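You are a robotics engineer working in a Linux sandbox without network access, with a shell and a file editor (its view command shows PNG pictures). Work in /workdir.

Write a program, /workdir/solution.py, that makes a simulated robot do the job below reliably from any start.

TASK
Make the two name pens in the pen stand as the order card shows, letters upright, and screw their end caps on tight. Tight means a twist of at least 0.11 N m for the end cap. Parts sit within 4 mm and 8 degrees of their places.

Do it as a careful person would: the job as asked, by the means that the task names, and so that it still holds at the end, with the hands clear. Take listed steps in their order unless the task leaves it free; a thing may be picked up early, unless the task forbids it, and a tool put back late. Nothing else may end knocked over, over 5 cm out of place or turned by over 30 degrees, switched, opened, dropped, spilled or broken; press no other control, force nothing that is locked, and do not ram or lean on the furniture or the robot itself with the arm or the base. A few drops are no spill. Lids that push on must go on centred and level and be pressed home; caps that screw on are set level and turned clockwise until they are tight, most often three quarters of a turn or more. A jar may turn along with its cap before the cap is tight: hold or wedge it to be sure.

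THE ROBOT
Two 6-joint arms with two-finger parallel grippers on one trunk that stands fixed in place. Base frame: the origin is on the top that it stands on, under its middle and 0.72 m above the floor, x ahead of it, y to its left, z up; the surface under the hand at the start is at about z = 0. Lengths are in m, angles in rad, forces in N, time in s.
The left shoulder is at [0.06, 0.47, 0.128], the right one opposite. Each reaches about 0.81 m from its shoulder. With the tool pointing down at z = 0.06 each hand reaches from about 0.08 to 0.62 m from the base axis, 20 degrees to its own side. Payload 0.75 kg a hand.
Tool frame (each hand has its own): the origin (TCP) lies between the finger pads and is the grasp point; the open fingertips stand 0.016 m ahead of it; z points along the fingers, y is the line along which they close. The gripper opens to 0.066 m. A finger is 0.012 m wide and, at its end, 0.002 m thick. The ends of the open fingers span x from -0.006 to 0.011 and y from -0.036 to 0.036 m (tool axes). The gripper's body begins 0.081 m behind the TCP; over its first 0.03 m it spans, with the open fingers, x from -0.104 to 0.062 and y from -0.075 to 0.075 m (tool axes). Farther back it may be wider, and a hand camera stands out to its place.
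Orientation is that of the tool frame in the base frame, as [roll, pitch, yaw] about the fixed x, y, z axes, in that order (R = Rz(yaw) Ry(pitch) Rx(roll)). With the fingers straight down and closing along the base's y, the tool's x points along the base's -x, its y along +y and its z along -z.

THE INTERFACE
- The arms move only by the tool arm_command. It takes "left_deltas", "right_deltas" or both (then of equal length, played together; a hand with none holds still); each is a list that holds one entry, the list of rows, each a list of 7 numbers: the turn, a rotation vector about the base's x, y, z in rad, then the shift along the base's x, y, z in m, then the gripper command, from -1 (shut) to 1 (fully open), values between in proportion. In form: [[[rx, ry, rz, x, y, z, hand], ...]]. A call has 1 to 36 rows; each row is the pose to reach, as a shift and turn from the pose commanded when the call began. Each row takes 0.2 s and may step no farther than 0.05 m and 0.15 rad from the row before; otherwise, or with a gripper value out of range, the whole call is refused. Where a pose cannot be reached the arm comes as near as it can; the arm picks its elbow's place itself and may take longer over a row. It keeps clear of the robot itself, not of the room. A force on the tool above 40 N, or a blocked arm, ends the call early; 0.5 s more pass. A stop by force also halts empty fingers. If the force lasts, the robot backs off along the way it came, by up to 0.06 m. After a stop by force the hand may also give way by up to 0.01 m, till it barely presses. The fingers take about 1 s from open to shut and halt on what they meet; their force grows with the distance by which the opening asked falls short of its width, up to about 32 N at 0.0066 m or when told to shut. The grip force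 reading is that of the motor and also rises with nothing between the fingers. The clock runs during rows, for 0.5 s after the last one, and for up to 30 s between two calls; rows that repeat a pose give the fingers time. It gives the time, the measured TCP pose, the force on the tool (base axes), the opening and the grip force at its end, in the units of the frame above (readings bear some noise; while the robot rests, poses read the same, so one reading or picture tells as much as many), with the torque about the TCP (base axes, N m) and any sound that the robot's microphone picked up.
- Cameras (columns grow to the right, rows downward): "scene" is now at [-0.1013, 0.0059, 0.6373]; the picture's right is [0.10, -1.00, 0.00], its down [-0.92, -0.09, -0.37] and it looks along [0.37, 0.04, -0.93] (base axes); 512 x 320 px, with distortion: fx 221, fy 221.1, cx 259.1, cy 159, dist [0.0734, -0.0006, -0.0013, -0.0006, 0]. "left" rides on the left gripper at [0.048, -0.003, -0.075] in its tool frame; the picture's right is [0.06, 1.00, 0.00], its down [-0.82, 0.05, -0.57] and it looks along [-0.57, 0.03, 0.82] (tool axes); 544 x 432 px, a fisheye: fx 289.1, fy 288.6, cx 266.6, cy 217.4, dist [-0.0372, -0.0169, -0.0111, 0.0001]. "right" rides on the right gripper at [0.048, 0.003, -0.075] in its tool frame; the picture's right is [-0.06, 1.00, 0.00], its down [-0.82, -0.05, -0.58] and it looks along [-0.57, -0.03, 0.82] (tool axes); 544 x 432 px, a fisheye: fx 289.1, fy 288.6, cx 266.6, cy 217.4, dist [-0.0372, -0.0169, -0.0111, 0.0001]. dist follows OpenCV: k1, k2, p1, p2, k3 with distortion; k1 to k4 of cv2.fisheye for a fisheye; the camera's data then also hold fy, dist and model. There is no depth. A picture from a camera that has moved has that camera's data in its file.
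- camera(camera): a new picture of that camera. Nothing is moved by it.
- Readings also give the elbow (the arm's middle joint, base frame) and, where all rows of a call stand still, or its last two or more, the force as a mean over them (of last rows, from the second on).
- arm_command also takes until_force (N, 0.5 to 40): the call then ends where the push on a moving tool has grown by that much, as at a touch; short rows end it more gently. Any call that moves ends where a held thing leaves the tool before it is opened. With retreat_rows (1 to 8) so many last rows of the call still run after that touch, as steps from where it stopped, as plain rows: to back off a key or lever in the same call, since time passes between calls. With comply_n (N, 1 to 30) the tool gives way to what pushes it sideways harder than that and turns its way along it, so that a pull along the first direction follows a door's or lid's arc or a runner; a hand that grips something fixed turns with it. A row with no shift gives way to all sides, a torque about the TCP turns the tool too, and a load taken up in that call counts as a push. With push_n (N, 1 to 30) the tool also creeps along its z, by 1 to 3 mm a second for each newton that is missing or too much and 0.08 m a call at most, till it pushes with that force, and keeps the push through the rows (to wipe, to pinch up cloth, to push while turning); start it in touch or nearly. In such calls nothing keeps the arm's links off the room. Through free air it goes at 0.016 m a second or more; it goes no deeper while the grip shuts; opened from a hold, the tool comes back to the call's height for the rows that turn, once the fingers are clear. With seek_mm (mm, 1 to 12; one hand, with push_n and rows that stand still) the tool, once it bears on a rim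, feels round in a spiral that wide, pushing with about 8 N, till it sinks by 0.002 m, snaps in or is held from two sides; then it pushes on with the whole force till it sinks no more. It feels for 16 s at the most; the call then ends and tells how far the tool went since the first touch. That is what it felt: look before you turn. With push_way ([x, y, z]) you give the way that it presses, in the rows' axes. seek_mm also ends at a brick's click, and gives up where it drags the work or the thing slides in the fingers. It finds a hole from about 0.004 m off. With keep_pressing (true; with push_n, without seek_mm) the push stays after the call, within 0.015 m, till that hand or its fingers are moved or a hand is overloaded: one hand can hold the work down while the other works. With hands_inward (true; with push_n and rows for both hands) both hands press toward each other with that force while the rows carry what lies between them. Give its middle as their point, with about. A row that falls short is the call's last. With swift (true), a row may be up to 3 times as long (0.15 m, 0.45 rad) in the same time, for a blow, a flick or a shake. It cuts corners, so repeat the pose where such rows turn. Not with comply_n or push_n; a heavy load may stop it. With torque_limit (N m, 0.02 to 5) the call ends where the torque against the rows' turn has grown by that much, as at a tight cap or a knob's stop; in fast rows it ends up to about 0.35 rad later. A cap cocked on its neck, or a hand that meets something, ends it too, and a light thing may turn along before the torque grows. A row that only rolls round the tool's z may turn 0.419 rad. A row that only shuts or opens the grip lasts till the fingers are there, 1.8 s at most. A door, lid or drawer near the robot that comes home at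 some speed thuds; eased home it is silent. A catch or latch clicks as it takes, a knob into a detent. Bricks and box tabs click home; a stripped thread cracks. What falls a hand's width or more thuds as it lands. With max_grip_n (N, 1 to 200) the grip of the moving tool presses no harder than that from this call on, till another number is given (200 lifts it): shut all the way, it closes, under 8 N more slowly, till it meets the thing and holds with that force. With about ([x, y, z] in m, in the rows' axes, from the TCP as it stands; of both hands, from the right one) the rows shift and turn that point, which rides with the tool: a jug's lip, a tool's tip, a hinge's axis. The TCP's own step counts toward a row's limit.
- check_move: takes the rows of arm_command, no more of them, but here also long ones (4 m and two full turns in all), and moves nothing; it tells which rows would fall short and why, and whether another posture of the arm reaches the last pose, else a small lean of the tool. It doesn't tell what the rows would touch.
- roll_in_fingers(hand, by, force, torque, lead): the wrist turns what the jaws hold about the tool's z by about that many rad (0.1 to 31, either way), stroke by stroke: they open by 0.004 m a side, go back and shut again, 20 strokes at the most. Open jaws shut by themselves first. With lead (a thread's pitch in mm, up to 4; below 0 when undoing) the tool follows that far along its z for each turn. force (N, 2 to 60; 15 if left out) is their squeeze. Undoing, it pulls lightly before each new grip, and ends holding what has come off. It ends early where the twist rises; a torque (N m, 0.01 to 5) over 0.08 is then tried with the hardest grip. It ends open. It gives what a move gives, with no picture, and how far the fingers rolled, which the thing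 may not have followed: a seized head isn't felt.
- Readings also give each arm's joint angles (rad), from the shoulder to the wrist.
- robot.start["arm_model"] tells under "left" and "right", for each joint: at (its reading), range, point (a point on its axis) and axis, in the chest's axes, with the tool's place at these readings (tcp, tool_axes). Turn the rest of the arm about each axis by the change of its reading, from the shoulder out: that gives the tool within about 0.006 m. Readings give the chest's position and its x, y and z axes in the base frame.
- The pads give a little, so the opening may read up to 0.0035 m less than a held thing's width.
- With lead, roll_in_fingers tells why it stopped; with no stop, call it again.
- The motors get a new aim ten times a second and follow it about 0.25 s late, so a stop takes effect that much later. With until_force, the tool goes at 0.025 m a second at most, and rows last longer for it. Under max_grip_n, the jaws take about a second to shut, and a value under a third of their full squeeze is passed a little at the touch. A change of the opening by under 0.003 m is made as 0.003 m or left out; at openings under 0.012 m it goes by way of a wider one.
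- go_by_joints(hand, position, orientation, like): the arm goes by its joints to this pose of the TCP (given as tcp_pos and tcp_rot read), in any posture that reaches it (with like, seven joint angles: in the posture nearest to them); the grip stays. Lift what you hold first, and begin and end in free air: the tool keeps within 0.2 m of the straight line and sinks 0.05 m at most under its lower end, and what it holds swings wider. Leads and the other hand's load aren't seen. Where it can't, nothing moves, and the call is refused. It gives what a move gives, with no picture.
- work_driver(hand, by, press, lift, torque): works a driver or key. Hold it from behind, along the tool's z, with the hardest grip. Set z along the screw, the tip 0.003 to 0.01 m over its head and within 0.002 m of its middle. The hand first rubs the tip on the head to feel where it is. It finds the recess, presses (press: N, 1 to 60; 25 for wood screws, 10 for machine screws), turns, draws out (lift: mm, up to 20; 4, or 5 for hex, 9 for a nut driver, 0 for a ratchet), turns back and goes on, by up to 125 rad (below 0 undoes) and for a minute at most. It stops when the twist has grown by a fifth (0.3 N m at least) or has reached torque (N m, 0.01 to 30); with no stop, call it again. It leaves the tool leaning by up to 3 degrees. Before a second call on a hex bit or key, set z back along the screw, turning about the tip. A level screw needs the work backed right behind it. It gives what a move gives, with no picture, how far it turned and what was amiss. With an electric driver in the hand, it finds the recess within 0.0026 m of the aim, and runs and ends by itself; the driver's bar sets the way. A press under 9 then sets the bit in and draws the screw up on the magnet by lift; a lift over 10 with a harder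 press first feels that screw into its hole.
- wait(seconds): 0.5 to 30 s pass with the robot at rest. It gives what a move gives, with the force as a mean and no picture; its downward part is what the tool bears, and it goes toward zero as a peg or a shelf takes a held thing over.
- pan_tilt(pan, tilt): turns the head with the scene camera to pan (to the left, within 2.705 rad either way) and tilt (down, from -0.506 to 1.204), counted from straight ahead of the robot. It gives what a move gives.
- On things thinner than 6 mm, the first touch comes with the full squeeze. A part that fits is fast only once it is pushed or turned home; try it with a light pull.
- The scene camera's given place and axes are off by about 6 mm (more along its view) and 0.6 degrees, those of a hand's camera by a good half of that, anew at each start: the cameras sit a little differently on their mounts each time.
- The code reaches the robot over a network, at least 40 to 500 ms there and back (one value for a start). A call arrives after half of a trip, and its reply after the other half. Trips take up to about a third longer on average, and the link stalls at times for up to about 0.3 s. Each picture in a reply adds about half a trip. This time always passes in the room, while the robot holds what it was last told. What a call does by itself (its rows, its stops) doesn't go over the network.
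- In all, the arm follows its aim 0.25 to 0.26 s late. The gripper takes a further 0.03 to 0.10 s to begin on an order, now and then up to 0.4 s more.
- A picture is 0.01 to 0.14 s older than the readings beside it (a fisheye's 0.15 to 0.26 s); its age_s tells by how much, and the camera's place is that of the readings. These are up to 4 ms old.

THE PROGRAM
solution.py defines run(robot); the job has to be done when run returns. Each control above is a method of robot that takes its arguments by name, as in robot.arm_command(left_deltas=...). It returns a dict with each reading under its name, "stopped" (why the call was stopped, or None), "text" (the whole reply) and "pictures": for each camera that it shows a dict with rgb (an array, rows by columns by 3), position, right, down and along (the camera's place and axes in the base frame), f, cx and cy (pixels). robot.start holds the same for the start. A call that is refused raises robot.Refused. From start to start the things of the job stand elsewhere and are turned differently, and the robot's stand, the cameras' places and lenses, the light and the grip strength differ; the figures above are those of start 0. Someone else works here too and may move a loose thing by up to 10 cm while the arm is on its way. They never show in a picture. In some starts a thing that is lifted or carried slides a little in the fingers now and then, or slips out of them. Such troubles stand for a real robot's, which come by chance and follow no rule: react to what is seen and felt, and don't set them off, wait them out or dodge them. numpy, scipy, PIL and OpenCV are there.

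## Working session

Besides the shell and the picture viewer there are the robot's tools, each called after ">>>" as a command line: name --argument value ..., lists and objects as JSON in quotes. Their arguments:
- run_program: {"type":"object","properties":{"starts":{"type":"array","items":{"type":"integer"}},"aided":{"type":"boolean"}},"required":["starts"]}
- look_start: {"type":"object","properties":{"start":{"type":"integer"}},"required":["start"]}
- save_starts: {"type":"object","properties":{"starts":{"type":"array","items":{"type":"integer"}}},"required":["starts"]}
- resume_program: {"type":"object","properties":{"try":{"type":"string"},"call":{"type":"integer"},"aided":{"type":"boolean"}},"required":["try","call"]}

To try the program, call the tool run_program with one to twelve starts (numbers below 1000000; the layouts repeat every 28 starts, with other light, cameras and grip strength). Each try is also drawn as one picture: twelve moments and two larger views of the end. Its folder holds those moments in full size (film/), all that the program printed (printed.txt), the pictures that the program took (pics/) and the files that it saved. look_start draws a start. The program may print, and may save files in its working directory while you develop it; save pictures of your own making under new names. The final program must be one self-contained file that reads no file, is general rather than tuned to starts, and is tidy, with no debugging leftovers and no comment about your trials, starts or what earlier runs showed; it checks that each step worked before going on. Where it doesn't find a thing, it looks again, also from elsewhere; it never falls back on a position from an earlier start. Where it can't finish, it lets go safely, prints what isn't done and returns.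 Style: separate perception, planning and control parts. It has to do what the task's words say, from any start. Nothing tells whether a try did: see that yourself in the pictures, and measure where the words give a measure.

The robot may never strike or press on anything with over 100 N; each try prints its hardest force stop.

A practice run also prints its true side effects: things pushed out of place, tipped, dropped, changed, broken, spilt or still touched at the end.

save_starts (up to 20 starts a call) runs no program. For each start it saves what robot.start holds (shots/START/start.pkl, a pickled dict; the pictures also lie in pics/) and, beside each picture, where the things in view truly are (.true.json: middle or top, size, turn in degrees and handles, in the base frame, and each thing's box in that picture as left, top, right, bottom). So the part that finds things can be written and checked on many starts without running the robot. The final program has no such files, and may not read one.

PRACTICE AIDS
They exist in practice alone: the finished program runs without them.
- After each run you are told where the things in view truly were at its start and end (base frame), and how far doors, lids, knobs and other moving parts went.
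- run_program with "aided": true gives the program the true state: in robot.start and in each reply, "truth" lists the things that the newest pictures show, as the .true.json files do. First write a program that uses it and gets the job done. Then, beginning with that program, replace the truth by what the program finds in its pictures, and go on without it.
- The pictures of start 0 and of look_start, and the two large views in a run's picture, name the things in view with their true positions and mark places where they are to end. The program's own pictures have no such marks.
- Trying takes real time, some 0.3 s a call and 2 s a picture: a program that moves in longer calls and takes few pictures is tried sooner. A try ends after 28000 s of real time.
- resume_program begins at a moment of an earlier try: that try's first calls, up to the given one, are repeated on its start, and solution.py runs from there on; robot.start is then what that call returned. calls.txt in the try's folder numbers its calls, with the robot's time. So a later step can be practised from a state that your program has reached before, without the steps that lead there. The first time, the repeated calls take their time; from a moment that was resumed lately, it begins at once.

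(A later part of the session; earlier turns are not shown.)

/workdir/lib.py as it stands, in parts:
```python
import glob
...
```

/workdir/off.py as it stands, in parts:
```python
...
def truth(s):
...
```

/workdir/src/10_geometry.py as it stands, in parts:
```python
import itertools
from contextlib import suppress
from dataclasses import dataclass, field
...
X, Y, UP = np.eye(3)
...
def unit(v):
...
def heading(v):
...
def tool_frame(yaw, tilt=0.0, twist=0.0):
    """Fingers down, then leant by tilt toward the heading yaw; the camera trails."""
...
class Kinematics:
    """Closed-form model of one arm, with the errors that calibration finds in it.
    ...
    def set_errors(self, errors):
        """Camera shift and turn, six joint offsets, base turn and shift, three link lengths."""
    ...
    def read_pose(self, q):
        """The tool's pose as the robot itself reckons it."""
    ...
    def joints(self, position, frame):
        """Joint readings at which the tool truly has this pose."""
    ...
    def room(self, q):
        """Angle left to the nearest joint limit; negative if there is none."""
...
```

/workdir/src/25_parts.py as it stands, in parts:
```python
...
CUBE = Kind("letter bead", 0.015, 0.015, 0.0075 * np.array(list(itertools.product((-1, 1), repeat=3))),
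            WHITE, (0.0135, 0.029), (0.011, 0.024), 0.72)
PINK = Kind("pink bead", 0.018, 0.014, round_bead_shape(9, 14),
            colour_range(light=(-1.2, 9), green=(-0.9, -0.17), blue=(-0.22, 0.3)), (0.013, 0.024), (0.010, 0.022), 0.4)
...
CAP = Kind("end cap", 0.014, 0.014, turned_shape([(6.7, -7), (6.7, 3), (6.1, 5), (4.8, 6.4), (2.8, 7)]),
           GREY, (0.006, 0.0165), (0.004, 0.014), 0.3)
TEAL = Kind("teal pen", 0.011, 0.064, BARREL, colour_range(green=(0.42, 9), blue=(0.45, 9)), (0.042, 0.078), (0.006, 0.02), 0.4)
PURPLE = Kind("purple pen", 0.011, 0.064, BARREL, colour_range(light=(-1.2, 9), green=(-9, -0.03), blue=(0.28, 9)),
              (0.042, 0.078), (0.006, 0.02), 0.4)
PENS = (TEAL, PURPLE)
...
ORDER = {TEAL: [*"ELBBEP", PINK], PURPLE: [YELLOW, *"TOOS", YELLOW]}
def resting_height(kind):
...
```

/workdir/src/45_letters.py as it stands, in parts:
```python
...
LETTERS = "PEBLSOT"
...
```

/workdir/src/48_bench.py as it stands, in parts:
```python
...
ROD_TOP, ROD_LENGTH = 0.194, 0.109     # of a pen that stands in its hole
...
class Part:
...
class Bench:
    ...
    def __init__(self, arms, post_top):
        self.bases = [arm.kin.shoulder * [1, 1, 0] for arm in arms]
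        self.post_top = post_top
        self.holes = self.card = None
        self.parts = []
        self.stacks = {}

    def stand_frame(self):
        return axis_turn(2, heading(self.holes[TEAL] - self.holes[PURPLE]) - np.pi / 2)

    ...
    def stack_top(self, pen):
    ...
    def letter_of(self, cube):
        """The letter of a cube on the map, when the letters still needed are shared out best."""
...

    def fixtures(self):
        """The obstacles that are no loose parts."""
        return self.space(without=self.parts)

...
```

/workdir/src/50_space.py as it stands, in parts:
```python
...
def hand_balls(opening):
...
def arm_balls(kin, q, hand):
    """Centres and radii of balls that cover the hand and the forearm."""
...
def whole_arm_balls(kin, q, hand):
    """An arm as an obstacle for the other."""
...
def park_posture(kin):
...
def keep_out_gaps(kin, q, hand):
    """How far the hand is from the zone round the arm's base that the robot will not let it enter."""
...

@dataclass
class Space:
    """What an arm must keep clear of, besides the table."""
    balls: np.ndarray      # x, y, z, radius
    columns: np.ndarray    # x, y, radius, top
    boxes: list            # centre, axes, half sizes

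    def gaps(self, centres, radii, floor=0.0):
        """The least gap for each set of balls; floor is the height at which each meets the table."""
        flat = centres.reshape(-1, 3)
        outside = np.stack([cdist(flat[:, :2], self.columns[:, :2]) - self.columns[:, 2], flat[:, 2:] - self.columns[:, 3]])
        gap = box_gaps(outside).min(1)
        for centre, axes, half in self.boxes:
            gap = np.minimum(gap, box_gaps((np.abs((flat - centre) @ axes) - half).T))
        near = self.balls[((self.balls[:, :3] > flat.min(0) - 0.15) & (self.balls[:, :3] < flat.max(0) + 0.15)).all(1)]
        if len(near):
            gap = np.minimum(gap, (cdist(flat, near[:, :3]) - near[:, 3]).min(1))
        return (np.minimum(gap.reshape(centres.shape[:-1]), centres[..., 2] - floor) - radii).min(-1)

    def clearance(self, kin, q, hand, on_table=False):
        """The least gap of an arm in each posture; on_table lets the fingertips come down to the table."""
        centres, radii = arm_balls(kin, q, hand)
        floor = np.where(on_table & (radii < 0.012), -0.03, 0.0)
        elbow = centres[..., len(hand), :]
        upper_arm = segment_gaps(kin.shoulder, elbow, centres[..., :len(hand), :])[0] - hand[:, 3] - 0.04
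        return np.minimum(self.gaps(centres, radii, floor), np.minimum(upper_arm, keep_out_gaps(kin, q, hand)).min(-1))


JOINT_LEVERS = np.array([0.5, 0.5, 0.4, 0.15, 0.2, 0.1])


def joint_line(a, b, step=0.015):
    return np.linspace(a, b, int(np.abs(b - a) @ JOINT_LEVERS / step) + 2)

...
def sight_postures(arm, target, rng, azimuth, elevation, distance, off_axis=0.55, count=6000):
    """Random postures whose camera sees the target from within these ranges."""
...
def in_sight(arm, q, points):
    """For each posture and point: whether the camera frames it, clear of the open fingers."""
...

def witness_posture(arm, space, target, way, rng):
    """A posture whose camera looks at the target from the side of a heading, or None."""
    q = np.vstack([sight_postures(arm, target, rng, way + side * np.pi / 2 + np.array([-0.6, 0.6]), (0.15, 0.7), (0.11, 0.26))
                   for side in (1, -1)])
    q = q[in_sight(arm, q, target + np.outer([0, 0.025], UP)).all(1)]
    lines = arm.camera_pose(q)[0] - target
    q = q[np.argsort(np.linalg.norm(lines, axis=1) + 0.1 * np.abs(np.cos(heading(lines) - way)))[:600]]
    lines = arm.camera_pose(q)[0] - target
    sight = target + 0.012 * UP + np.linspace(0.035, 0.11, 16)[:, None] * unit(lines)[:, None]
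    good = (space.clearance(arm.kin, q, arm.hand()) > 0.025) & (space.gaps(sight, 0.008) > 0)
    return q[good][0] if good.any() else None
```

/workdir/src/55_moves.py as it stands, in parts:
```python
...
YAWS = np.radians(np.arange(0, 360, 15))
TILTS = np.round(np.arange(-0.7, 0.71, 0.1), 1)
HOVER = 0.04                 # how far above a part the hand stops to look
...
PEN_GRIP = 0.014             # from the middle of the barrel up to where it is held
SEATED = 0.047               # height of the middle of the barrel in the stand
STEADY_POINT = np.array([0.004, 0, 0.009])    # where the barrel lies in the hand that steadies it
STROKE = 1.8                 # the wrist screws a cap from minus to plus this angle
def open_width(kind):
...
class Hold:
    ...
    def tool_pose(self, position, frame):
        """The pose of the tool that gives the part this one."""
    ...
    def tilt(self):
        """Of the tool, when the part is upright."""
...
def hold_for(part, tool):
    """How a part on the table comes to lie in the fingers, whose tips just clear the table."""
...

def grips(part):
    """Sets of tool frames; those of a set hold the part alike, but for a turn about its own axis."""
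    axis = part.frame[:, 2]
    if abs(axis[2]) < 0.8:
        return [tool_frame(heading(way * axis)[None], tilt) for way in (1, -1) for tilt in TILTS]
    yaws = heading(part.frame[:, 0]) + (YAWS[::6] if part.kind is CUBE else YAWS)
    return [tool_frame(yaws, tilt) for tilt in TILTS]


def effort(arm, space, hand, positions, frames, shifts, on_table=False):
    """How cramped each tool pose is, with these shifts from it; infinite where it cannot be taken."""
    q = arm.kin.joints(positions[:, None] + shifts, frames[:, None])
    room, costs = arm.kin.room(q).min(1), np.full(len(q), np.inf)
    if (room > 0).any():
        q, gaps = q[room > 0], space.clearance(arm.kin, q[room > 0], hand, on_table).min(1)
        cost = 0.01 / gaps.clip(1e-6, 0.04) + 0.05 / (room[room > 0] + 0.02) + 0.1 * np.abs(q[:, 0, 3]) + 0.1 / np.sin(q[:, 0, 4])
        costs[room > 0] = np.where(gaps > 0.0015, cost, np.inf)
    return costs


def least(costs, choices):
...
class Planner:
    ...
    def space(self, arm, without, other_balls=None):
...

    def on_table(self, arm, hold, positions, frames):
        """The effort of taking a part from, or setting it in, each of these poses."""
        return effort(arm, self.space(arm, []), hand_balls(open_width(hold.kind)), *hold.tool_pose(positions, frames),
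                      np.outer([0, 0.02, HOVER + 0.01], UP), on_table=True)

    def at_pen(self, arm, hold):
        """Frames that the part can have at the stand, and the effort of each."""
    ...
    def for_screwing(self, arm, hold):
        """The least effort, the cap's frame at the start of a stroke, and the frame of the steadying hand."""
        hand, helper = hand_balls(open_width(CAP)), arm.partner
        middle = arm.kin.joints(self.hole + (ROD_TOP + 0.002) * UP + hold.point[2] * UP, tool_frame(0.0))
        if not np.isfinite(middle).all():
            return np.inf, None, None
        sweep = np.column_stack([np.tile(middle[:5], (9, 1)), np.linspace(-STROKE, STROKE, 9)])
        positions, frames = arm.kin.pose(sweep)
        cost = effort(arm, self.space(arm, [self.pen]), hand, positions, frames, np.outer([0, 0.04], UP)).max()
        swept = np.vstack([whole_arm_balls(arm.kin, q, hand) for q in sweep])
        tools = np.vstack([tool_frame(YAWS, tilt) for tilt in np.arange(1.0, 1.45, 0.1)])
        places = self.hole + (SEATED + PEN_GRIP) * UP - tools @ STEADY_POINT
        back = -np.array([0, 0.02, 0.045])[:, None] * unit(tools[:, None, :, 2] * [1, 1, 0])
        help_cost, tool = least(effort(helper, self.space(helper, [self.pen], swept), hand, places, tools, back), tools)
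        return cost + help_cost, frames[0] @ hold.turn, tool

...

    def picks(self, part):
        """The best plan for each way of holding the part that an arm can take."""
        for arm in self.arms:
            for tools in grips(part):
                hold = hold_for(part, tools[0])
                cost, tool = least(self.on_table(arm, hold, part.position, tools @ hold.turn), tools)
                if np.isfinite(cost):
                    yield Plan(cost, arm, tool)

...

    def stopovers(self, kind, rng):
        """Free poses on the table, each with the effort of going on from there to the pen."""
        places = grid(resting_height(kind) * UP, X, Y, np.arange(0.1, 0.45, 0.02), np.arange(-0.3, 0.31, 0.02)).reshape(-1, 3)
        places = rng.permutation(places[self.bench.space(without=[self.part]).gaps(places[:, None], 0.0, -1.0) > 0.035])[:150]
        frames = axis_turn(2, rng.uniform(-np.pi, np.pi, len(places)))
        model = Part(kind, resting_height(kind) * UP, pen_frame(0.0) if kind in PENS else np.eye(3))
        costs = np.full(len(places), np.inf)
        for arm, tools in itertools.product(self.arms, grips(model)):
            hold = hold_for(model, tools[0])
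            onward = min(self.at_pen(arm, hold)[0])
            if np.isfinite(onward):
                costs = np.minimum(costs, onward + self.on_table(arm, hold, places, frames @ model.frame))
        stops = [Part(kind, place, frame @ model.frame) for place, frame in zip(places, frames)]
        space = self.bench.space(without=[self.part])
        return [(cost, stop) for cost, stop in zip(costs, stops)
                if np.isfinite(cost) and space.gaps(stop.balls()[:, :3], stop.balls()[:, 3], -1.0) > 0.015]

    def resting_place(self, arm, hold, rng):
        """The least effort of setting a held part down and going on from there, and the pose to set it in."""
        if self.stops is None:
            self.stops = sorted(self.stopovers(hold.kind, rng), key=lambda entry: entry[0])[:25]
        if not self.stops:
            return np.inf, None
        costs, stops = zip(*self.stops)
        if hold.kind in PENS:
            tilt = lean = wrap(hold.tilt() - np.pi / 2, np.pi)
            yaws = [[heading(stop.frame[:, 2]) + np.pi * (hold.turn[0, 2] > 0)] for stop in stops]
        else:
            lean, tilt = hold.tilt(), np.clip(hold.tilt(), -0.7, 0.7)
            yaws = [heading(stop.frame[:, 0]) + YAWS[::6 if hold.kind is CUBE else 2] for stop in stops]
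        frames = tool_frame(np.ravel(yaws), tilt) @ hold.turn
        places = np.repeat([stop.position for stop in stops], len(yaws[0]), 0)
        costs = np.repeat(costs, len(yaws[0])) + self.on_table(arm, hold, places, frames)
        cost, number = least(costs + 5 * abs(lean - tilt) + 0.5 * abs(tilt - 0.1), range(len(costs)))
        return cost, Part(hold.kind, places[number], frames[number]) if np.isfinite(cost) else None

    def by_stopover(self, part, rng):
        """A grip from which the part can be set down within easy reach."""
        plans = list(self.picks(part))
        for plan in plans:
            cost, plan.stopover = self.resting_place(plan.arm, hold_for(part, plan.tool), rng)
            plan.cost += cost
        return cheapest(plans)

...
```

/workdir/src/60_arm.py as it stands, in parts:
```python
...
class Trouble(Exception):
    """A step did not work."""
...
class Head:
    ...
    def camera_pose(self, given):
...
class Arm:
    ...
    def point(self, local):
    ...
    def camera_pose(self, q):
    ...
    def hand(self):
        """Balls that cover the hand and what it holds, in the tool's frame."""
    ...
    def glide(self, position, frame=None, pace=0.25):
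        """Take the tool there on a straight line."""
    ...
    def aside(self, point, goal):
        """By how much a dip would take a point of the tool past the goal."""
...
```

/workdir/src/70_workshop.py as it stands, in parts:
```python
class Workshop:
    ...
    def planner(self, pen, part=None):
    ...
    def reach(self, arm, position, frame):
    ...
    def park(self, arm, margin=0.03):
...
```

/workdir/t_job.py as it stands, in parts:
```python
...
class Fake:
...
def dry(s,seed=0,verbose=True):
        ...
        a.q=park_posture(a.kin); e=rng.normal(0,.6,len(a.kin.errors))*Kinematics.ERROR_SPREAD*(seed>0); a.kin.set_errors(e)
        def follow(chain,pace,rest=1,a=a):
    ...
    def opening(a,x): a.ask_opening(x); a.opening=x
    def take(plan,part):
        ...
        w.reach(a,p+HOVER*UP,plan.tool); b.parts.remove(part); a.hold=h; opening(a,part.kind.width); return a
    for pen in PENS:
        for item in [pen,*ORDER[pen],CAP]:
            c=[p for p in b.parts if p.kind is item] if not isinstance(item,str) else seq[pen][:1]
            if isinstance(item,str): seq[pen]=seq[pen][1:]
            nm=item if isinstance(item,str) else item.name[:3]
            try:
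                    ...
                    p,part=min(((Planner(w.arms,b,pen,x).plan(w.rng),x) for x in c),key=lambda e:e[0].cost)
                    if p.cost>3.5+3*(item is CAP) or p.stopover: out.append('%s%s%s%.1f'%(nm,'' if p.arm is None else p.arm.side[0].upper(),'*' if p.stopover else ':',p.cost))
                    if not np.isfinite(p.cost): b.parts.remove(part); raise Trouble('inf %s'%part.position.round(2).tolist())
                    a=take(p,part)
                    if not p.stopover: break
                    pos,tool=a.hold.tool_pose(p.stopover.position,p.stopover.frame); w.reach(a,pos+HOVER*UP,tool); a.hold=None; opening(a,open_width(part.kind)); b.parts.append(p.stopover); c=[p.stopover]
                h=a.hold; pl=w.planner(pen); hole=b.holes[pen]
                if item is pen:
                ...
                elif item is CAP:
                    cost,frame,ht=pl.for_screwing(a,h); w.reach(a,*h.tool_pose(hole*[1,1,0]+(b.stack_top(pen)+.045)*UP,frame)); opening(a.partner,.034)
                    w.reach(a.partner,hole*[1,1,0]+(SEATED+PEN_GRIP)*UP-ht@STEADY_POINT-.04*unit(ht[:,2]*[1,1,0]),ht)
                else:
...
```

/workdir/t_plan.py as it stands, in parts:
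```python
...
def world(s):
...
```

View /workdir/v/a.png

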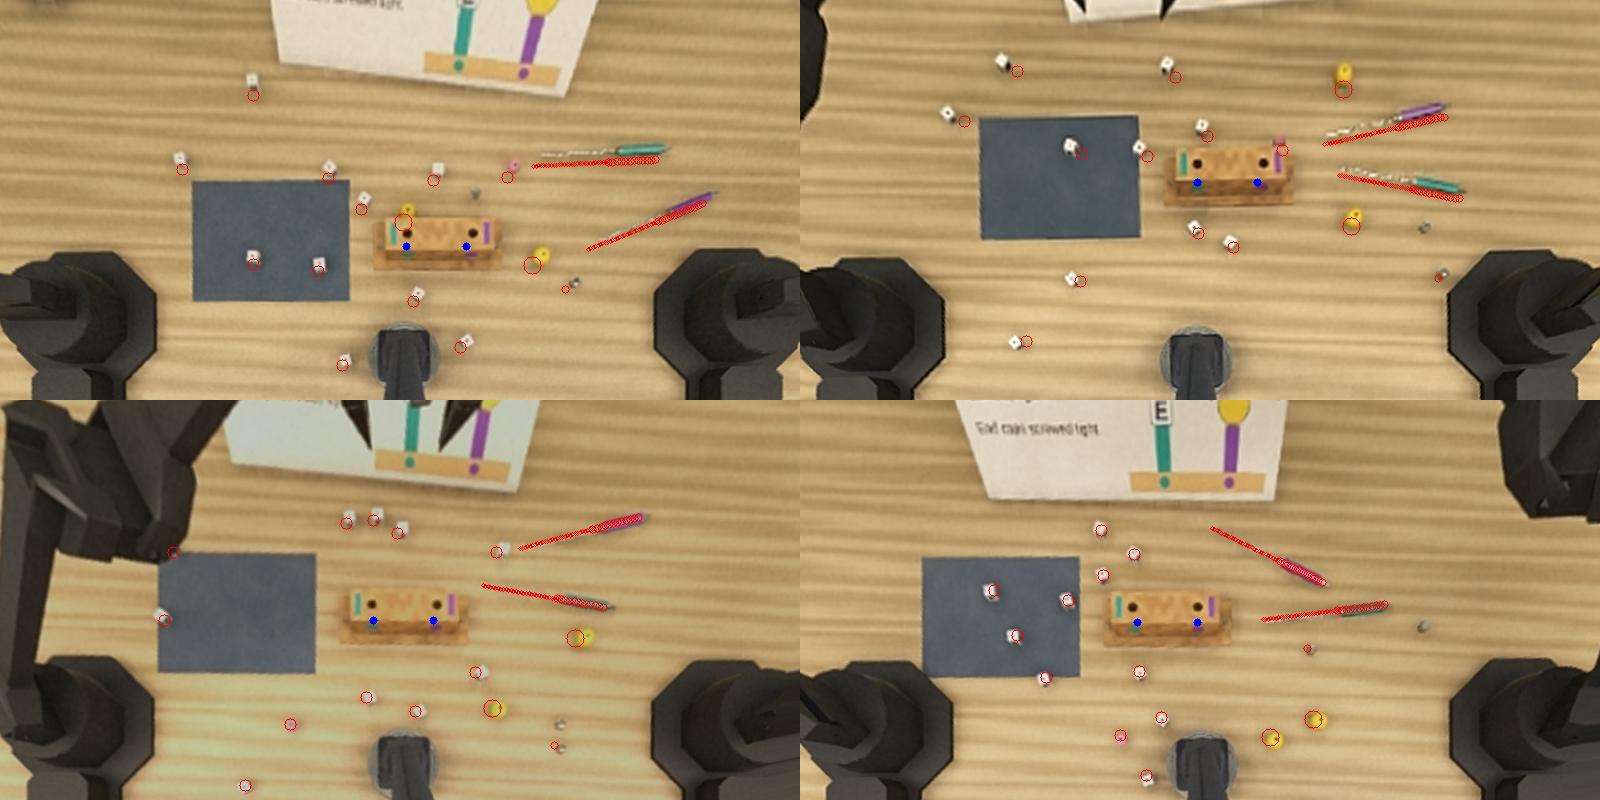

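```bash
cd /workdir && cat > ed.py <<'E'
def sub(p,old,new):
    p='/workdir/src/'+p if not p.startswith(('/','src','dev','t_')) else p
    s=open(p).read(); assert s.count(old)==1,(p,s.count(old),old); open(p,'w').write(s.replace(old,new))
def between(p,a,b,new):
    p='/workdir/src/'+p if not p.startswith(('/','src','dev','t_')) else p
    s=open(p).read(); assert s.count(a)==1,(p,s.count(a),a); i=s.index(a); j=s.index(b,i) if b else len(s); open(p,'w').write(s[:i]+new+s[j:])
E
cat > t.py <<'E'
from t_plan import *
import collections
print(collections.Counter((t['name'],t['tilt']) for s in range(28) for t in truth(s)))
w=world(27); b=w.bench; rng=np.random.default_rng(28)
for a in w.arms: a.kin.set_errors(rng.normal(0,.6,len(a.kin.errors))*Kinematics.ERROR_SPREAD)
part=[p for p in b.parts if p.kind is CAP][0]; a=w.arms[1]; print(part.position*1e3)
for tools in grips(part):
    h=hold_for(part,tools[0]); P,F=h.tool_pose(part.position,tools@h.turn); q=a.kin.joints(P,F); hand=hand_balls(.034)
    ok=a.kin.room(q)>0; g=keep_out_gaps(a.kin,q[ok],hand).min(-1); i=g.argmax(); print('%.1f'%h.tilt(),(g[i]*1e3).round(1),keep_out_gaps(a.kin,q[ok],hand)[i].argmin(),(b.space(without=[part]).clearance(a.kin,q[ok],hand,True).max()*1e3).round(1),q[ok][i], (a.kin.read_pose(q[ok][i])[0]-P[ok][i])*1e3)
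E
python3 t.py; grep -h "truly, at the end" runs/040*/printed.txt | head -1 | cut -c1-300
```

```text
Counter({('letter bead', 0): 280, ('yellow round bead', 0): 56, ('teal pen', 90): 28, ('pink round bead', 0): 28, ('purple pen', 90): 28, ('end cap', 0): 28})
[ 131. -359.    7.]
-0.7 10.0 2 5.8 [ 1.   0.1  2.4 -0.   1.3  0. ] [ 2.  -0.3  5.1]
-0.6 9.6 2 9.2 [ 1.   0.   2.4 -0.   1.3  0. ] [ 1.9 -0.4  4.8]
-0.5 9.2 2 9.2 [ 1.  -0.   2.5 -0.   1.2  0. ] [ 1.8 -0.6  4.5]
-0.4 8.9 2 8.9 [ 1.  -0.1  2.6 -0.   1.1  0. ] [ 1.6 -0.6  4.2]
-0.3 7.3 10 7.3 [ 1.  -0.2  2.6 -0.   1.  -0. ] [ 1.5 -0.7  3.9]
-0.2 2.0 10 2.0 [ 1.  -0.3  2.7 -0.   1.  -0. ] [ 1.4 -0.7  3.6]
-0.1 -4.0 12 -4.0 [ 1.  -0.4  2.7 -0.   0.9 -0. ] [ 1.3 -0.7  3.3]
0.0 -11.3 12 -11.3 [ 1.  -0.5  2.8 -0.   0.8 -0. ] [ 1.2 -0.6  3. ]
0.1 -10.0 11 -18.1 [ 1.  -0.4  2.7  0.   0.9 -2.9] [ 1.1 -0.7  3.2]
0.2 -11.8 9 -11.8 [ 0.9 -0.3  2.7  0.1  1.  -2.8] [ 0.8 -0.8  3.4]
0.3 -6.4 9 -6.4 [ 0.9 -0.3  2.6  0.1  1.  -2.9] [ 0.8 -0.8  3.7]
0.4 -0.8 9 -0.8 [ 0.8 -0.2  2.6  0.1  1.1 -2.9] [ 0.8 -0.8  4. ]
0.5 4.5 3 4.5 [ 0.8 -0.1  2.5  0.1  1.2 -2.9] [ 0.9 -0.8  4.3]
0.6 0.6 7 0.6 [ 0.7 -0.   2.5  0.2  1.2 -2.9] [ 0.5 -0.7  4.4]
0.7 2.6 16 2.6 [ 1.4  0.1  2.5 -0.3  1.3  2.9] [2.9 0.9 5.3]
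```

```bash
cd /workdir && python3 - <<'E'
from ed import *
p='55_moves.py'
between(p,'def grips(part):','def effort(','''def grips(part, skew=0.0):
    """Sets of tool frames; those of a set hold the part alike, but for a turn about its own axis."""
    axis = part.frame[:, 2]
    if abs(axis[2]) < 0.8:
        return [tool_frame(heading(way * axis)[None] + skew, tilt) for way in (1, -1) for tilt in TILTS]
    yaws = heading(part.frame[:, 0]) + (YAWS[::6] if part.kind is CUBE else YAWS)
    return [tool_frame(yaws + skew, tilt) for tilt in TILTS]


''')
between(p,'@dataclass\nclass Plan:','    def on_table(','''@dataclass
class Plan:
    """A grip on a part; unless it is direct, the part has to be set down and taken anew."""
    cost: float
    arm: object
    tool: np.ndarray
    direct: bool = False


def cheapest(plans):
    return min(plans, key=lambda plan: plan.cost, default=Plan(np.inf, None, None))


class Planner:
    """Rates the ways to bring a part to its pen, with the other arm parked."""

    def __init__(self, arms, bench, pen, part=None):
        self.arms, self.bench, self.pen, self.part = arms, bench, pen, part
        self.hole, self.stops = bench.holes[pen] * [1, 1, 0], None

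    def space(self, arm, without, other_balls=None):
        kin = arm.partner.kin
        parked = whole_arm_balls(kin, park_posture(kin), hand_balls(0.066))
        return self.bench.space([parked if other_balls is None else other_balls], [self.part, *without])

    def ahead(self, kind):
        """A planner for the time when a part of this kind is due."""
        bench = copy.copy(self.bench)
        bench.stacks = {pen: ORDER[pen] for pen in PENS if pen is not kind}
        bench.parts = [part for part in bench.parts if part.kind is CAP or kind is not CAP]
        return Planner(self.arms, bench, self.pen, self.part)

''')
between(p,'    def picks(self, part):','    def stopovers(','''    def picks(self, skew=0.0):
        """The best plan for each way of holding the part that an arm can take."""
        for arm, tools in itertools.product(self.arms, grips(self.part, skew)):
            hold = hold_for(self.part, tools[0])
            cost, tool = least(self.on_table(arm, hold, self.part.position, tools @ hold.turn), tools)
            if np.isfinite(cost):
                yield Plan(cost + 10 * abs(skew), arm, tool)

    def direct(self):
        return cheapest(Plan(plan.cost + min(self.at_pen(plan.arm, hold_for(self.part, plan.tool))[0]), plan.arm, plan.tool, True)
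                        for plan in self.picks())

''')
sub(p,'''            self.stops = sorted(self.stopovers(hold.kind, rng), key=lambda entry: entry[0])[:25]''',
'''            self.stops = sorted(self.ahead(hold.kind).stopovers(hold.kind, rng), key=lambda entry: entry[0])[:25]''')
between(p,'    def by_stopover(',None,'''    def by_stopover(self, rng):
        """A grip from which the part can be set down within easy reach; askew, if it is cramped where it lies."""
        plans = list(self.picks())
        if cheapest(plans).cost > 4:
            plans += [plan for skew in (-0.3, -0.15, 0.15, 0.3) for plan in self.picks(skew)]
        for plan in plans:
            plan.cost += self.resting_place(plan.arm, hold_for(self.part, plan.tool), rng)[0]
        return cheapest(plans)

    def plan(self, rng):
        plan = self.direct()
        if plan.cost > 4 + 4 * (self.part.kind is CAP) + 2 * (self.part.kind in PENS):
            return cheapest([plan, self.by_stopover(rng)])
        return plan

    def plan_ahead(self, rng):
        """A grip to move the part with now, if the pens will be in the way later; else None."""
        later = cheapest(self.ahead(self.part.kind).picks()).cost
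        if later > 4 and later > cheapest(self.picks()).cost + 1 or not np.isfinite(later):
            plan = self.by_stopover(rng)
            return plan if np.isfinite(plan.cost) else None
        return None
''')
sub('10_geometry.py','import itertools\n','import copy\nimport itertools\n')
between('50_space.py','def witness_posture(',None,'''def witness_posture(arm, space, target, way, rng):
    """A posture whose camera looks at the target from the side of a heading, or None."""
    q = np.vstack([sight_postures(arm, target, rng, way + side * np.pi / 2 + np.array([-0.85, 0.85]), (0.1, 0.8), (0.11, 0.32))
                   for side in (1, -1)])
    q = q[in_sight(arm, q, target + np.outer([0, 0.025], UP)).all(1)]
    lines = arm.camera_pose(q)[0] - target
    order = np.argsort(np.linalg.norm(lines, axis=1) + 0.15 * np.abs(np.cos(heading(lines) - way)))
    for batch in np.array_split(order, len(order) // 300 + 1):
        if len(batch):
            sight = target + 0.012 * UP + np.linspace(0.035, 0.3, 50)[:, None] * unit(lines[batch])[:, None]
            radii = np.where(np.linspace(0.035, 0.3, 50) < np.linalg.norm(lines[batch], axis=1)[:, None], 0.008, -1.0)
            good = (space.clearance(arm.kin, q[batch], arm.hand()) > 0.02) & (space.gaps(sight, radii) > 0)
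            if good.any():
                return q[batch][good][0]
    return None
''')
between('t_job.py','    for pen in PENS:\n','            if isinstance(item,str): seq','''    def aside(a,pen):
        stop=w.planner(pen).resting_place(a,a.hold,w.rng)[1]
        if stop is None: raise Trouble('no stop')
        pos,tool=a.hold.tool_pose(stop.position,stop.frame); w.reach(a,pos+HOVER*UP,tool); opening(a,open_width(a.hold.kind)); a.hold=None; b.parts.append(stop); return stop
    caps=[p for p in b.parts if p.kind is CAP]; b.parts.append(Part(CAP,np.array([.3,-.36,.007])+[.14,0,0]))
    for part in list(b.parts):
        pen=TEAL if part.kind in (TEAL,PINK) or part in seq[TEAL] else PURPLE
        p=w.planner(pen,part).plan_ahead(w.rng)
        if p:
            out.append('<%s %.1f>'%(part.kind.name[:3],p.cost)); stop=aside(take(p,part),pen); seq[pen]=[stop if x is part else x for x in seq[pen]]
    for pen,items in [(pen,[pen,*ORDER[pen]]) for pen in PENS]+[(pen,[CAP]) for pen in PENS]:
        for item in items:
            c=[p for p in b.parts if p.kind is item] if not isinstance(item,str) else seq[pen][:1]
''')
sub('t_job.py','''or p.stopover: out.append('%s%s%s%.1f'%(nm,'' if p.arm is None else p.arm.side[0].upper(),'*' if p.stopover else ':',p.cost))''','''or not p.direct: out.append('%s%s%s%.1f'%(nm,'' if p.arm is None else p.arm.side[0].upper(),'*' if not p.direct else ':',p.cost))''')
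between('t_job.py','                    if not p.stopover: break','                h=a.hold','''                    if p.direct: break
                    c=[aside(a,pen)]
''')
E
export OMP_NUM_THREADS=1; python3 t_job.py 'range(0,28,2)' 1 > v/j0.txt 2>&1 & OMP_NUM_THREADS=1 timeout 560 python3 t_job.py 'range(1,28,2)' 1 > v/j1.txt 2>&1; sleep 10; cat v/j0.txt v/j1.txt
```

```text
0  8s
2 OL:3.6 endR*3.9 [end: no free way for the left arm] 10s
4 [end: no free way for the right arm] 9s
6 [end: no free way for the left arm] 6s
8 endR*4.6 11s
10 endR*3.9 [end: no free way for the right arm] [end no free way for the left arm] 12s
12 endR*3.8 endL*4.7 [end: no free way for the right arm] 11s
14 endR*3.8 15s
16 [end: no free way for the right arm] endR:inf [end: inf [0.44, -0.36, 0.01]] 7s
18 purR*6.1 OL*2.4 endR*4.9 [end: no free way for the left arm] 11s
20 TL*2.1 OL*2.3 [end: no free way for the left arm] 7s
22 endR*4.3 endR*3.7 6s
24 endR*4.1 [end: no free way for the right arm] endR*3.8 8s
1 endR*3.9 [end no free way for the left arm] 18s
3 EL*2.8 EL*4.0 endR:inf [end: inf [0.15, -0.29, 0.01]] endR*3.8 4s
5 pinR*3.4 endR*4.2 8s
7 BL*2.9 endR*4.1 12s
9 endR*4.3 endR*3.9 7s
11 endR:inf [end: inf [0.22, -0.27, 0.01]] endR*3.7 4s
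13 endR*3.8 [end: no free way for the right arm] endR*3.8 9s
15 endL:inf [end: inf [0.18, -0.16, 0.01]] [end: no free way for the left arm] 7s
17 [end: no free way for the right arm] endR:inf [end: inf [0.44, -0.36, 0.01]] 7s
19 endR*4.4 endR*3.8 7s
21 [end: no free way for the right arm] endR*3.7 8s
23 EL*2.5 endR*3.8 8s
25 <pur 7.1> <let 2.7> yel*inf [yel: inf [0.22, -0.01, 0.01]] 7s
27 endR:inf [end: inf [0.13, -0.36, 0.01]] [end: no free way for the left arm] 9s
```

```bash
cd /workdir && cat > t.py <<'E'
from t_plan import *
np.set_printoptions(precision=2)
for s in range(28):
    w=world(s); b=w.bench; b.parts=[]; b.stacks={p:ORDER[p] for p in PENS}; out=[]
    part=Part(CAP,np.array([.3,0,.007])); hold=hold_for(part,tool_frame(0.))
    for pen in PENS:
        for a in w.arms:
            pl=w.planner(pen); c,f,t=pl.for_screwing(a,hold)
            if np.isfinite(c):
                q=a.partner.kin.joints(pl.hole+(SEATED+PEN_GRIP)*UP-t@STEADY_POINT,t); out.append('%s%s %.1f y%4.0f t%.1f r%4.1f p%.1f'%(pen.name[0],a.side[0].upper(),c,np.degrees(heading(t[:,2])),np.arccos(-t[2,2]),q[3],q[4]))
            else: out.append('%s%s %-25s'%(pen.name[0],a.side[0].upper(),'inf'))
    print('%2d'%s,((b.holes[TEAL]+b.holes[PURPLE])/2)[:2],' | '.join(out))
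E
python3 t.py
```

```text
 0 [ 0.22 -0.04] tL 2.3 y  30 t1.2 r-1.7 p1.0 | tR 2.3 y-135 t1.2 r-1.3 p1.3 | pL inf                       | pR 5.9 y-150 t1.1 r-1.1 p1.5
 1 [0.28 0.  ] tL 2.3 y  30 t1.2 r-1.7 p0.9 | tR inf                       | pL inf                       | pR 2.3 y -30 t1.2 r 1.8 p0.9
 2 [ 0.27 -0.  ] tL 2.3 y  30 t1.2 r-1.7 p0.9 | tR inf                       | pL inf                       | pR 2.3 y -30 t1.2 r 1.7 p0.9
 3 [0.22 0.1 ] tL inf                       | tR inf                       | pL 2.2 y 135 t1.1 r 1.2 p1.2 | pR inf                      
 4 [ 0.27 -0.  ] tL 2.3 y  30 t1.2 r-1.8 p0.9 | tR inf                       | pL inf                       | pR 2.3 y -30 t1.2 r 1.7 p0.9
 5 [0.28 0.06] tL 2.2 y  30 t1.2 r-1.6 p0.9 | tR inf                       | pL 3.8 y 120 t1.2 r 1.4 p1.1 | pR inf                      
 6 [ 0.27 -0.09] tL inf                       | tR 2.2 y-120 t1.1 r-1.3 p1.0 | pL inf                       | pR 2.8 y -15 t1.1 r 1.2 p1.1
 7 [0.27 0.06] tL 2.8 y  30 t1.1 r-1.5 p0.8 | tR inf                       | pL 2.5 y 135 t1.1 r 1.2 p1.3 | pR inf                      
 8 [ 0.22 -0.01] tL 2.8 y  30 t1.1 r-1.5 p0.9 | tR inf                       | pL inf                       | pR 3.9 y-150 t1.1 r-1.1 p1.5
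 9 [0.27 0.06] tL 2.8 y  30 t1.1 r-1.4 p0.8 | tR inf                       | pL 2.3 y 135 t1.1 r 1.2 p1.3 | pR inf                      
10 [0.26 0.  ] tL 2.3 y  30 t1.2 r-1.7 p0.9 | tR inf                       | pL inf                       | pR 2.3 y -30 t1.2 r 1.7 p0.9
11 [0.22 0.16] tL inf                       | tR inf                       | pL 2.2 y 120 t1.1 r 1.4 p0.9 | pR inf                      
12 [0.27 0.11] tL 2.3 y  30 t1.2 r-1.5 p0.9 | tR inf                       | pL 2.2 y 120 t1.1 r 1.3 p1.0 | pR inf                      
13 [0.28 0.09] tL 2.3 y  30 t1.2 r-1.5 p0.9 | tR inf                       | pL 2.2 y 120 t1.1 r 1.3 p1.0 | pR inf                      
14 [0.26 0.01] tL 2.2 y  30 t1.2 r-1.7 p0.9 | tR inf                       | pL inf                       | pR 2.3 y -30 t1.2 r 1.7 p0.9
15 [0.22 0.05] tL inf                       | tR inf                       | pL 2.3 y 135 t1.2 r 1.3 p1.3 | pR 2.4 y -30 t1.2 r 1.7 p1.0
16 [0.28 0.06] tL 2.2 y  15 t1.1 r-1.3 p1.1 | tR inf                       | pL 2.9 y 120 t1.2 r 1.4 p1.1 | pR inf                      
17 [0.27 0.05] tL 2.8 y  30 t1.1 r-1.5 p0.8 | tR inf                       | pL inf                       | pR inf                      
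18 [ 0.26 -0.1 ] tL inf                       | tR 2.2 y-120 t1.1 r-1.4 p1.0 | pL inf                       | pR 2.8 y -30 t1.1 r 1.3 p0.9
19 [0.27 0.1 ] tL 2.8 y  30 t1.1 r-1.3 p0.8 | tR inf                       | pL 2.2 y 120 t1.1 r 1.3 p1.0 | pR inf                      
20 [ 0.27 -0.1 ] tL inf                       | tR 2.2 y-120 t1.1 r-1.3 p1.0 | pL inf                       | pR 2.8 y -30 t1.1 r 1.3 p0.8
21 [0.28 0.11] tL 2.3 y  30 t1.2 r-1.5 p0.9 | tR inf                       | pL 2.2 y 120 t1.1 r 1.3 p1.0 | pR inf                      
22 [0.27 0.1 ] tL 2.8 y  30 t1.1 r-1.3 p0.8 | tR inf                       | pL 2.2 y 120 t1.1 r 1.3 p1.0 | pR inf                      
23 [0.27 0.11] tL 2.3 y  30 t1.2 r-1.5 p0.9 | tR inf                       | pL 2.2 y 120 t1.1 r 1.3 p1.0 | pR inf                      
24 [0.27 0.1 ] tL 2.5 y  30 t1.2 r-1.5 p0.9 | tR inf                       | pL 2.2 y 120 t1.1 r 1.3 p1.0 | pR inf                      
25 [ 0.18 -0.06] tL 2.3 y 150 t1.2 r 1.2 p1.4 | tR 2.2 y-135 t1.2 r-1.4 p1.2 | pL inf                       | pR 2.3 y-150 t1.2 r-1.2 p1.4
26 [ 0.22 -0.05] tL 2.4 y  30 t1.2 r-1.7 p1.0 | tR 2.3 y-135 t1.2 r-1.3 p1.3 | pL inf                       | pR 3.0 y-150 t1.1 r-1.1 p1.5
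27 [ 0.28 -0.04] tL inf                       | tR inf                       | pL inf                       | pR 2.2 y -30 t1.2 r 1.7 p0.9
```

```bash
cd /workdir && cat > t.py <<'E'
from t_plan import *
np.set_printoptions(precision=0,linewidth=250)
for s,pen,ai in ((3,TEAL,1),(3,TEAL,0),(27,TEAL,0),(27,TEAL,1),(17,PURPLE,1),(17,PURPLE,0)):
    w=world(s); b=w.bench; b.parts=[]; b.stacks={p:ORDER[p] for p in PENS}
    hold=hold_for(Part(CAP,np.array([.3,0,.007])),tool_frame(0.)); arm=w.arms[ai]; pl=w.planner(pen); helper=arm.partner; hand=hand_balls(.034)
    middle=arm.kin.joints(pl.hole+(ROD_TOP+.002+hold.point[2])*UP,tool_frame(0.)); sweep=np.column_stack([np.tile(middle[:5],(9,1)),np.linspace(-STROKE,STROKE,9)])
    print(s,pen.name,arm.side,'sweep',pl.space(arm,[pen]).clearance(arm.kin,sweep,hand)*1e3,arm.kin.room(sweep).min().round(2))
    swept=np.vstack([whole_arm_balls(arm.kin,q,hand) for q in sweep]); Y_=np.radians(np.arange(-180,180,10))
    for tilt in (1.05,):
        T=tool_frame(Y_,tilt); q=helper.kin.joints(pl.hole+.061*UP-T@STEADY_POINT,T); ok=helper.kin.room(q)>0; q=q[ok]
        print(' yaw ',np.degrees(Y_[ok]).round().astype(int)); print(' room',(b.space(without=[pen]).clearance(helper.kin,q,hand)*1e3).astype(int))
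        C,R=arm_balls(helper.kin,q,hand); print(' arm ',np.array([(cdist(c,swept[:,:3])-R[:,None]-swept[:,3]).min()*1e3 for c in C]).astype(int))
E
python3 t.py
```

```text
3 teal pen right sweep [nan nan nan nan nan nan nan nan nan] -1.0Traceback (most recent call last):
  File "/workdir/t.py", line 8, in <module>
    swept=np.vstack([whole_arm_balls(arm.kin,q,hand) for q in sweep]); Y_=np.radians(np.arange(-180,180,10))
                     ~~~~~~~~~~~~~~~^^^^^^^^^^^^^^^^
  File "/workdir/src/50_space.py", line 34, in whole_arm_balls
    return np.vstack([np.column_stack(arm_balls(kin, q, hand)), balls_along(kin.shoulder, kin.links(q)[0], 0.055)])
                                                                ~~~~~~~~~~~^^^^^^^^^^^^^^^^^^^^^^^^^^^^^^^^^^^^^^
  File "/workdir/src/50_space.py", line 43, in balls_along
    count = int(np.linalg.norm(np.subtract(b, a)) / max(radius, 0.004)) + 2
            ~~~^^^^^^^^^^^^^^^^^^^^^^^^^^^^^^^^^^^^^^^^^^^^^^^^^^^^^^^^
ValueError: cannot convert float NaN to integer
```

```bash
cd /workdir && python3 - <<'E'
from ed import *
p='48_bench.py'
sub(p,'''        self.stacks = {}

''','''        self.stacks = {}
        self.order = list(PENS)

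''')
sub(p,'''    def fixtures(self):''','''    def pen_of(self, part):
        """The pen that a part belongs to; None for a cap."""
        item = self.letter_of(part) if part.kind is CUBE else part.kind
        return next((pen for pen in PENS if item in (pen, *ORDER[pen])), None)

    def foreseen(self, pens, parts):
        """The bench as it would be with these pens threaded and these parts loose."""
        bench = copy.copy(self)
        bench.stacks, bench.parts = {pen: ORDER[pen] for pen in pens}, parts
        return bench

    def fixtures(self):''')
p='55_moves.py'
between(p,'''        bench = copy.copy(self.bench)
''','    def on_table(','''        standing = self.bench.order[:self.bench.order.index(self.pen) + (kind is not self.pen)]
        return Planner(self.arms, self.bench.foreseen(standing, self.bench.parts), self.pen, self.part)

''')
sub(p,'''        tools = np.vstack([tool_frame(YAWS, tilt) for tilt in np.arange(1.0, 1.45, 0.1)])
''','''        tools = np.vstack([tool_frame(np.radians(np.arange(0, 360, 5)), tilt) for tilt in (1.0, 1.1, 1.2)])
''')
open('src/'+p,'a').write('''

def choose_order(arms, bench):
    """The order of the pens that leaves the most room for screwing their caps on."""
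    hold = hold_for(Part(CAP, resting_height(CAP) * UP), tool_frame(0.0))

    def screwing(pens):
        later = bench.foreseen(pens, [part for part in bench.parts if bench.pen_of(part) not in (*pens, None)])
        return min(Planner(arms, later, pens[-1]).for_screwing(arm, hold)[0] for arm in arms)

    return min(map(list, itertools.permutations(PENS)), key=lambda pens: screwing(pens[:1]) + screwing(pens))
''')
p='t_job.py'
sub(p,"    for part in list(b.parts):\n        pen=TEAL if part.kind in (TEAL,PINK) or part in seq[TEAL] else PURPLE\n","""    for c,l in zip(cubes,'ELBBEPTOOS'): c.letters=np.eye(7)[LETTERS.index(l)]*5
    b.order=choose_order(w.arms,b); out.append(b.order[0].name[0])
    for part in list(b.parts):
        pen=b.pen_of(part) or b.order[1]
""")
sub(p,"[(pen,[pen,*ORDER[pen]]) for pen in PENS]+[(pen,[CAP]) for pen in PENS]","[(pen,[pen,*ORDER[pen],CAP]) for pen in b.order]")
between(p,"                    cost,frame,ht=pl.for_screwing","                else:\n","""                    cost,frame,ht=pl.for_screwing(a,h); out.append('s%.1f'%cost); opening(a.partner,.034); w.park(a); hp=hole*[1,1,0]+(SEATED+PEN_GRIP)*UP-ht@STEADY_POINT
                    w.reach(a.partner,hp-.04*unit(ht[:,2]*[1,1,0]),ht); qq=a.partner.q; a.partner.glide(hp,ht); w.reach(a,*h.tool_pose(hole*[1,1,0]+(b.stack_top(pen)+.045)*UP,frame)); a.hold=None; w.park(a); a.partner.q=qq
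""")
sub(p,"def aside(a,pen):\n","def aside(a,pen):\n        a.hold.letters=part.letters\n")
sub(p,"opening(a,open_width(a.hold.kind)); a.hold=None; b.parts","opening(a,open_width(a.hold.kind)); stop.letters=a.hold.letters; a.hold=None; b.parts")
sub(p,"np.array([.3,-.36,.007])+[.14,0,0]","np.array([.02,-.27,.007])")
E
export OMP_NUM_THREADS=1; python3 t_job.py 'range(0,28,2)' 1 > v/j0.txt 2>&1 & OMP_NUM_THREADS=1 timeout 560 python3 t_job.py 'range(1,28,2)' 1 > v/j1.txt 2>&1; sleep 10; cat v/j0.txt v/j1.txt
```

```text
0 p s2.2 s2.4 6s
2 t endR*3.8 s2.2 OL:3.8 s2.3 5s
4 t s2.3 s2.3 4s
6 p s2.2 s2.2 3s
8 p s2.2 endR*4.7 s2.8 7s
10 p s2.2 endR*3.9 s2.2 6s
12 t endR*3.9 s2.3 endL*4.7 s2.2 5s
14 t endR*3.8 s2.2 s2.3 5s
16 t s2.3 endR:inf [end: inf [0.02, -0.27, 0.01]] 4s
18 p s2.3 endR*4.3 s2.2 7s
20 p OL*2.4 s2.3 s2.3 5s
22 t endR*3.7 s2.2 endR*3.8 s2.2 6s
24 t endR*3.9 s2.3 endR*3.8 s2.2 6s
26 p SL*6.9 s2.2 s2.3 4s
1 t endR*3.9 s2.2 s2.3 14s
3 t EL*2.8 EL*4.0 endR*3.9 s2.2 endR*3.9 s2.2 6s
5 t pinR*3.4 s2.2 endR*4.2 s2.7 6s
7 t BL*2.9 s2.2 endR*4.1 s2.5 5s
9 t endR*3.8 s2.2 endR*3.9 s2.4 6s
11 t endR*3.9 s2.3 endR*3.8 s2.2 6s
13 t endR*3.8 s2.2 endR*3.8 s2.2 5s
15 t endR*3.9 s2.2 s2.3 7s
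17 t s2.2 endR:inf [end: inf [0.02, -0.27, 0.01]] 6s
19 t endR*3.8 s2.2 endR*3.8 s2.2 8s
21 t s2.3 [pur: no free way for the left arm] endR*3.8 s2.2 8s
23 t EL*2.5 s2.3 endR*3.9 s2.2 5s
25 p <pur 7.1> yel*inf [yel: inf [0.22, -0.01, 0.01]] s2.2 s2.2 6s
27 t endR:inf [end: inf [0.13, -0.36, 0.01]] s2.2 6s
```

```bash
cd /workdir && cat > t.py <<'E'
from t_plan import *
np.set_printoptions(precision=0,linewidth=250)
for s,pen,ai in ((27,TEAL,0),(27,TEAL,1),(17,PURPLE,1),(17,PURPLE,0),(6,TEAL,0)):
    w=world(s); b=w.bench; b.parts=[]; b.stacks={p:ORDER[p] for p in PENS}
    hold=hold_for(Part(CAP,np.array([.3,0,.007])),tool_frame(0.)); arm=w.arms[ai]; pl=w.planner(pen); helper=arm.partner; hand=hand_balls(.034)
    middle=arm.kin.joints(pl.hole+(ROD_TOP+.002+hold.point[2])*UP,tool_frame(0.)); sweep=np.column_stack([np.tile(middle[:5],(9,1)),np.linspace(-STROKE,STROKE,9)])
    print(s,pen.name,arm.side,'sweep',pl.space(arm,[pen]).clearance(arm.kin,sweep,hand)*1e3,arm.kin.room(sweep).min().round(2),arm.kin.room(arm.kin.joints(pl.hole+(ROD_TOP+.042+hold.point[2])*UP,tool_frame(0.))))
    swept=np.vstack([whole_arm_balls(arm.kin,q,hand) for q in sweep]); Y_=np.radians(np.arange(-180,180,10))
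    for tilt in (1.05,):
        T=tool_frame(Y_,tilt); q=helper.kin.joints(pl.hole+.061*UP-T@STEADY_POINT,T); ok=helper.kin.room(q)>0; q=q[ok]
        print(' yaw ',np.degrees(Y_[ok]).round().astype(int)); print(' room',(b.space(without=[pen]).clearance(helper.kin,q,hand)*1e3).astype(int))
        C,R=arm_balls(helper.kin,q,hand); print(' arm ',np.array([(cdist(c,swept[:,:3])-R[:,None]-swept[:,3]).min()*1e3 for c in C]).astype(int))
E
python3 t.py
```

```text
27 teal pen left sweep [51. 50. 52. 55. 63. 72. 62. 55. 52.] 0.26 -0.21287346211217226
 yaw  [-40 -30 -20 -10   0  10  20  30  40  50  60  70  80  90 100 110 120 130 140 150 160 170]
 room [  7   7   7   7   7   7   7   2 -13 -24 -20 -29 -24 -37 -24 -29 -20 -24 -13   2   7   7]
 arm  [4 4 4 4 5 4 4 5 4 5 4 4 5 4 4 5 5 4 4 5 4 5]
27 teal pen right sweep [50. 51. 57. 66. 58. 51. 50. 52. 55.] 0.2 -1.0
 yaw  [-170 -160 -150 -140 -130 -120 -110 -100  -90  -80  -70  -60  -50  -40  -30  -20  -10    0   10   20   30   40]
 room [  7   7   7   7   7   7   7   7   7   7   7   7   7   7   7   7   7   7   7   7   2 -13]
 arm  [5 4 5 4 4 5 4 5 4 5 4 4 5 4 5 4 4 5 4 4 4 4]
17 purple pen right sweep [52. 54. 62. 72. 63. 55. 52. 50. 51.] 0.24 -1.0
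 yaw  [-170 -160 -150 -140 -130 -120 -110 -100  -90  -80  -70  -60  -50  -40  -30  -20  -10    0   10   20   30   40]
 room [  7   7   2 -13 -24 -20 -29 -24 -37 -24 -29 -20 -24 -13   2   7   7   7   7   7   7   7]
 arm  [5 4 5 4 4 5 4 5 4 5 4 4 5 4 5 4 4 5 4 4 4 4]
17 purple pen left sweep [55. 52. 50. 51. 58. 66. 57. 51. 50.] 0.3 -0.04601583647547752
 yaw  [-40 -30 -20 -10   0  10  20  30  40  50  60  80  90 100 110 120 130 140 150 160 170]
 room [-13   2   7   7   7   7   7   7   7   7   7   7   7   7   7   7   7   7   7   7   7]
 arm  [4 4 4 4 5 4 4 5 4 5 4 5 4 5 4 5 4 4 5 4 5]
6 teal pen left sweep [nan nan nan nan nan nan nan nan nan] -1.0 -1.0Traceback (most recent call last):
  File "/workdir/t.py", line 8, in <module>
    swept=np.vstack([whole_arm_balls(arm.kin,q,hand) for q in sweep]); Y_=np.radians(np.arange(-180,180,10))
                     ~~~~~~~~~~~~~~~^^^^^^^^^^^^^^^^
  File "/workdir/src/50_space.py", line 34, in whole_arm_balls
    return np.vstack([np.column_stack(arm_balls(kin, q, hand)), balls_along(kin.shoulder, kin.links(q)[0], 0.055)])
                                                                ~~~~~~~~~~~^^^^^^^^^^^^^^^^^^^^^^^^^^^^^^^^^^^^^^
  File "/workdir/src/50_space.py", line 43, in balls_along
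    count = int(np.linalg.norm(np.subtract(b, a)) / max(radius, 0.004)) + 2
            ~~~^^^^^^^^^^^^^^^^^^^^^^^^^^^^^^^^^^^^^^^^^^^^^^^^^^^^^^^^
ValueError: cannot convert float NaN to integer
```

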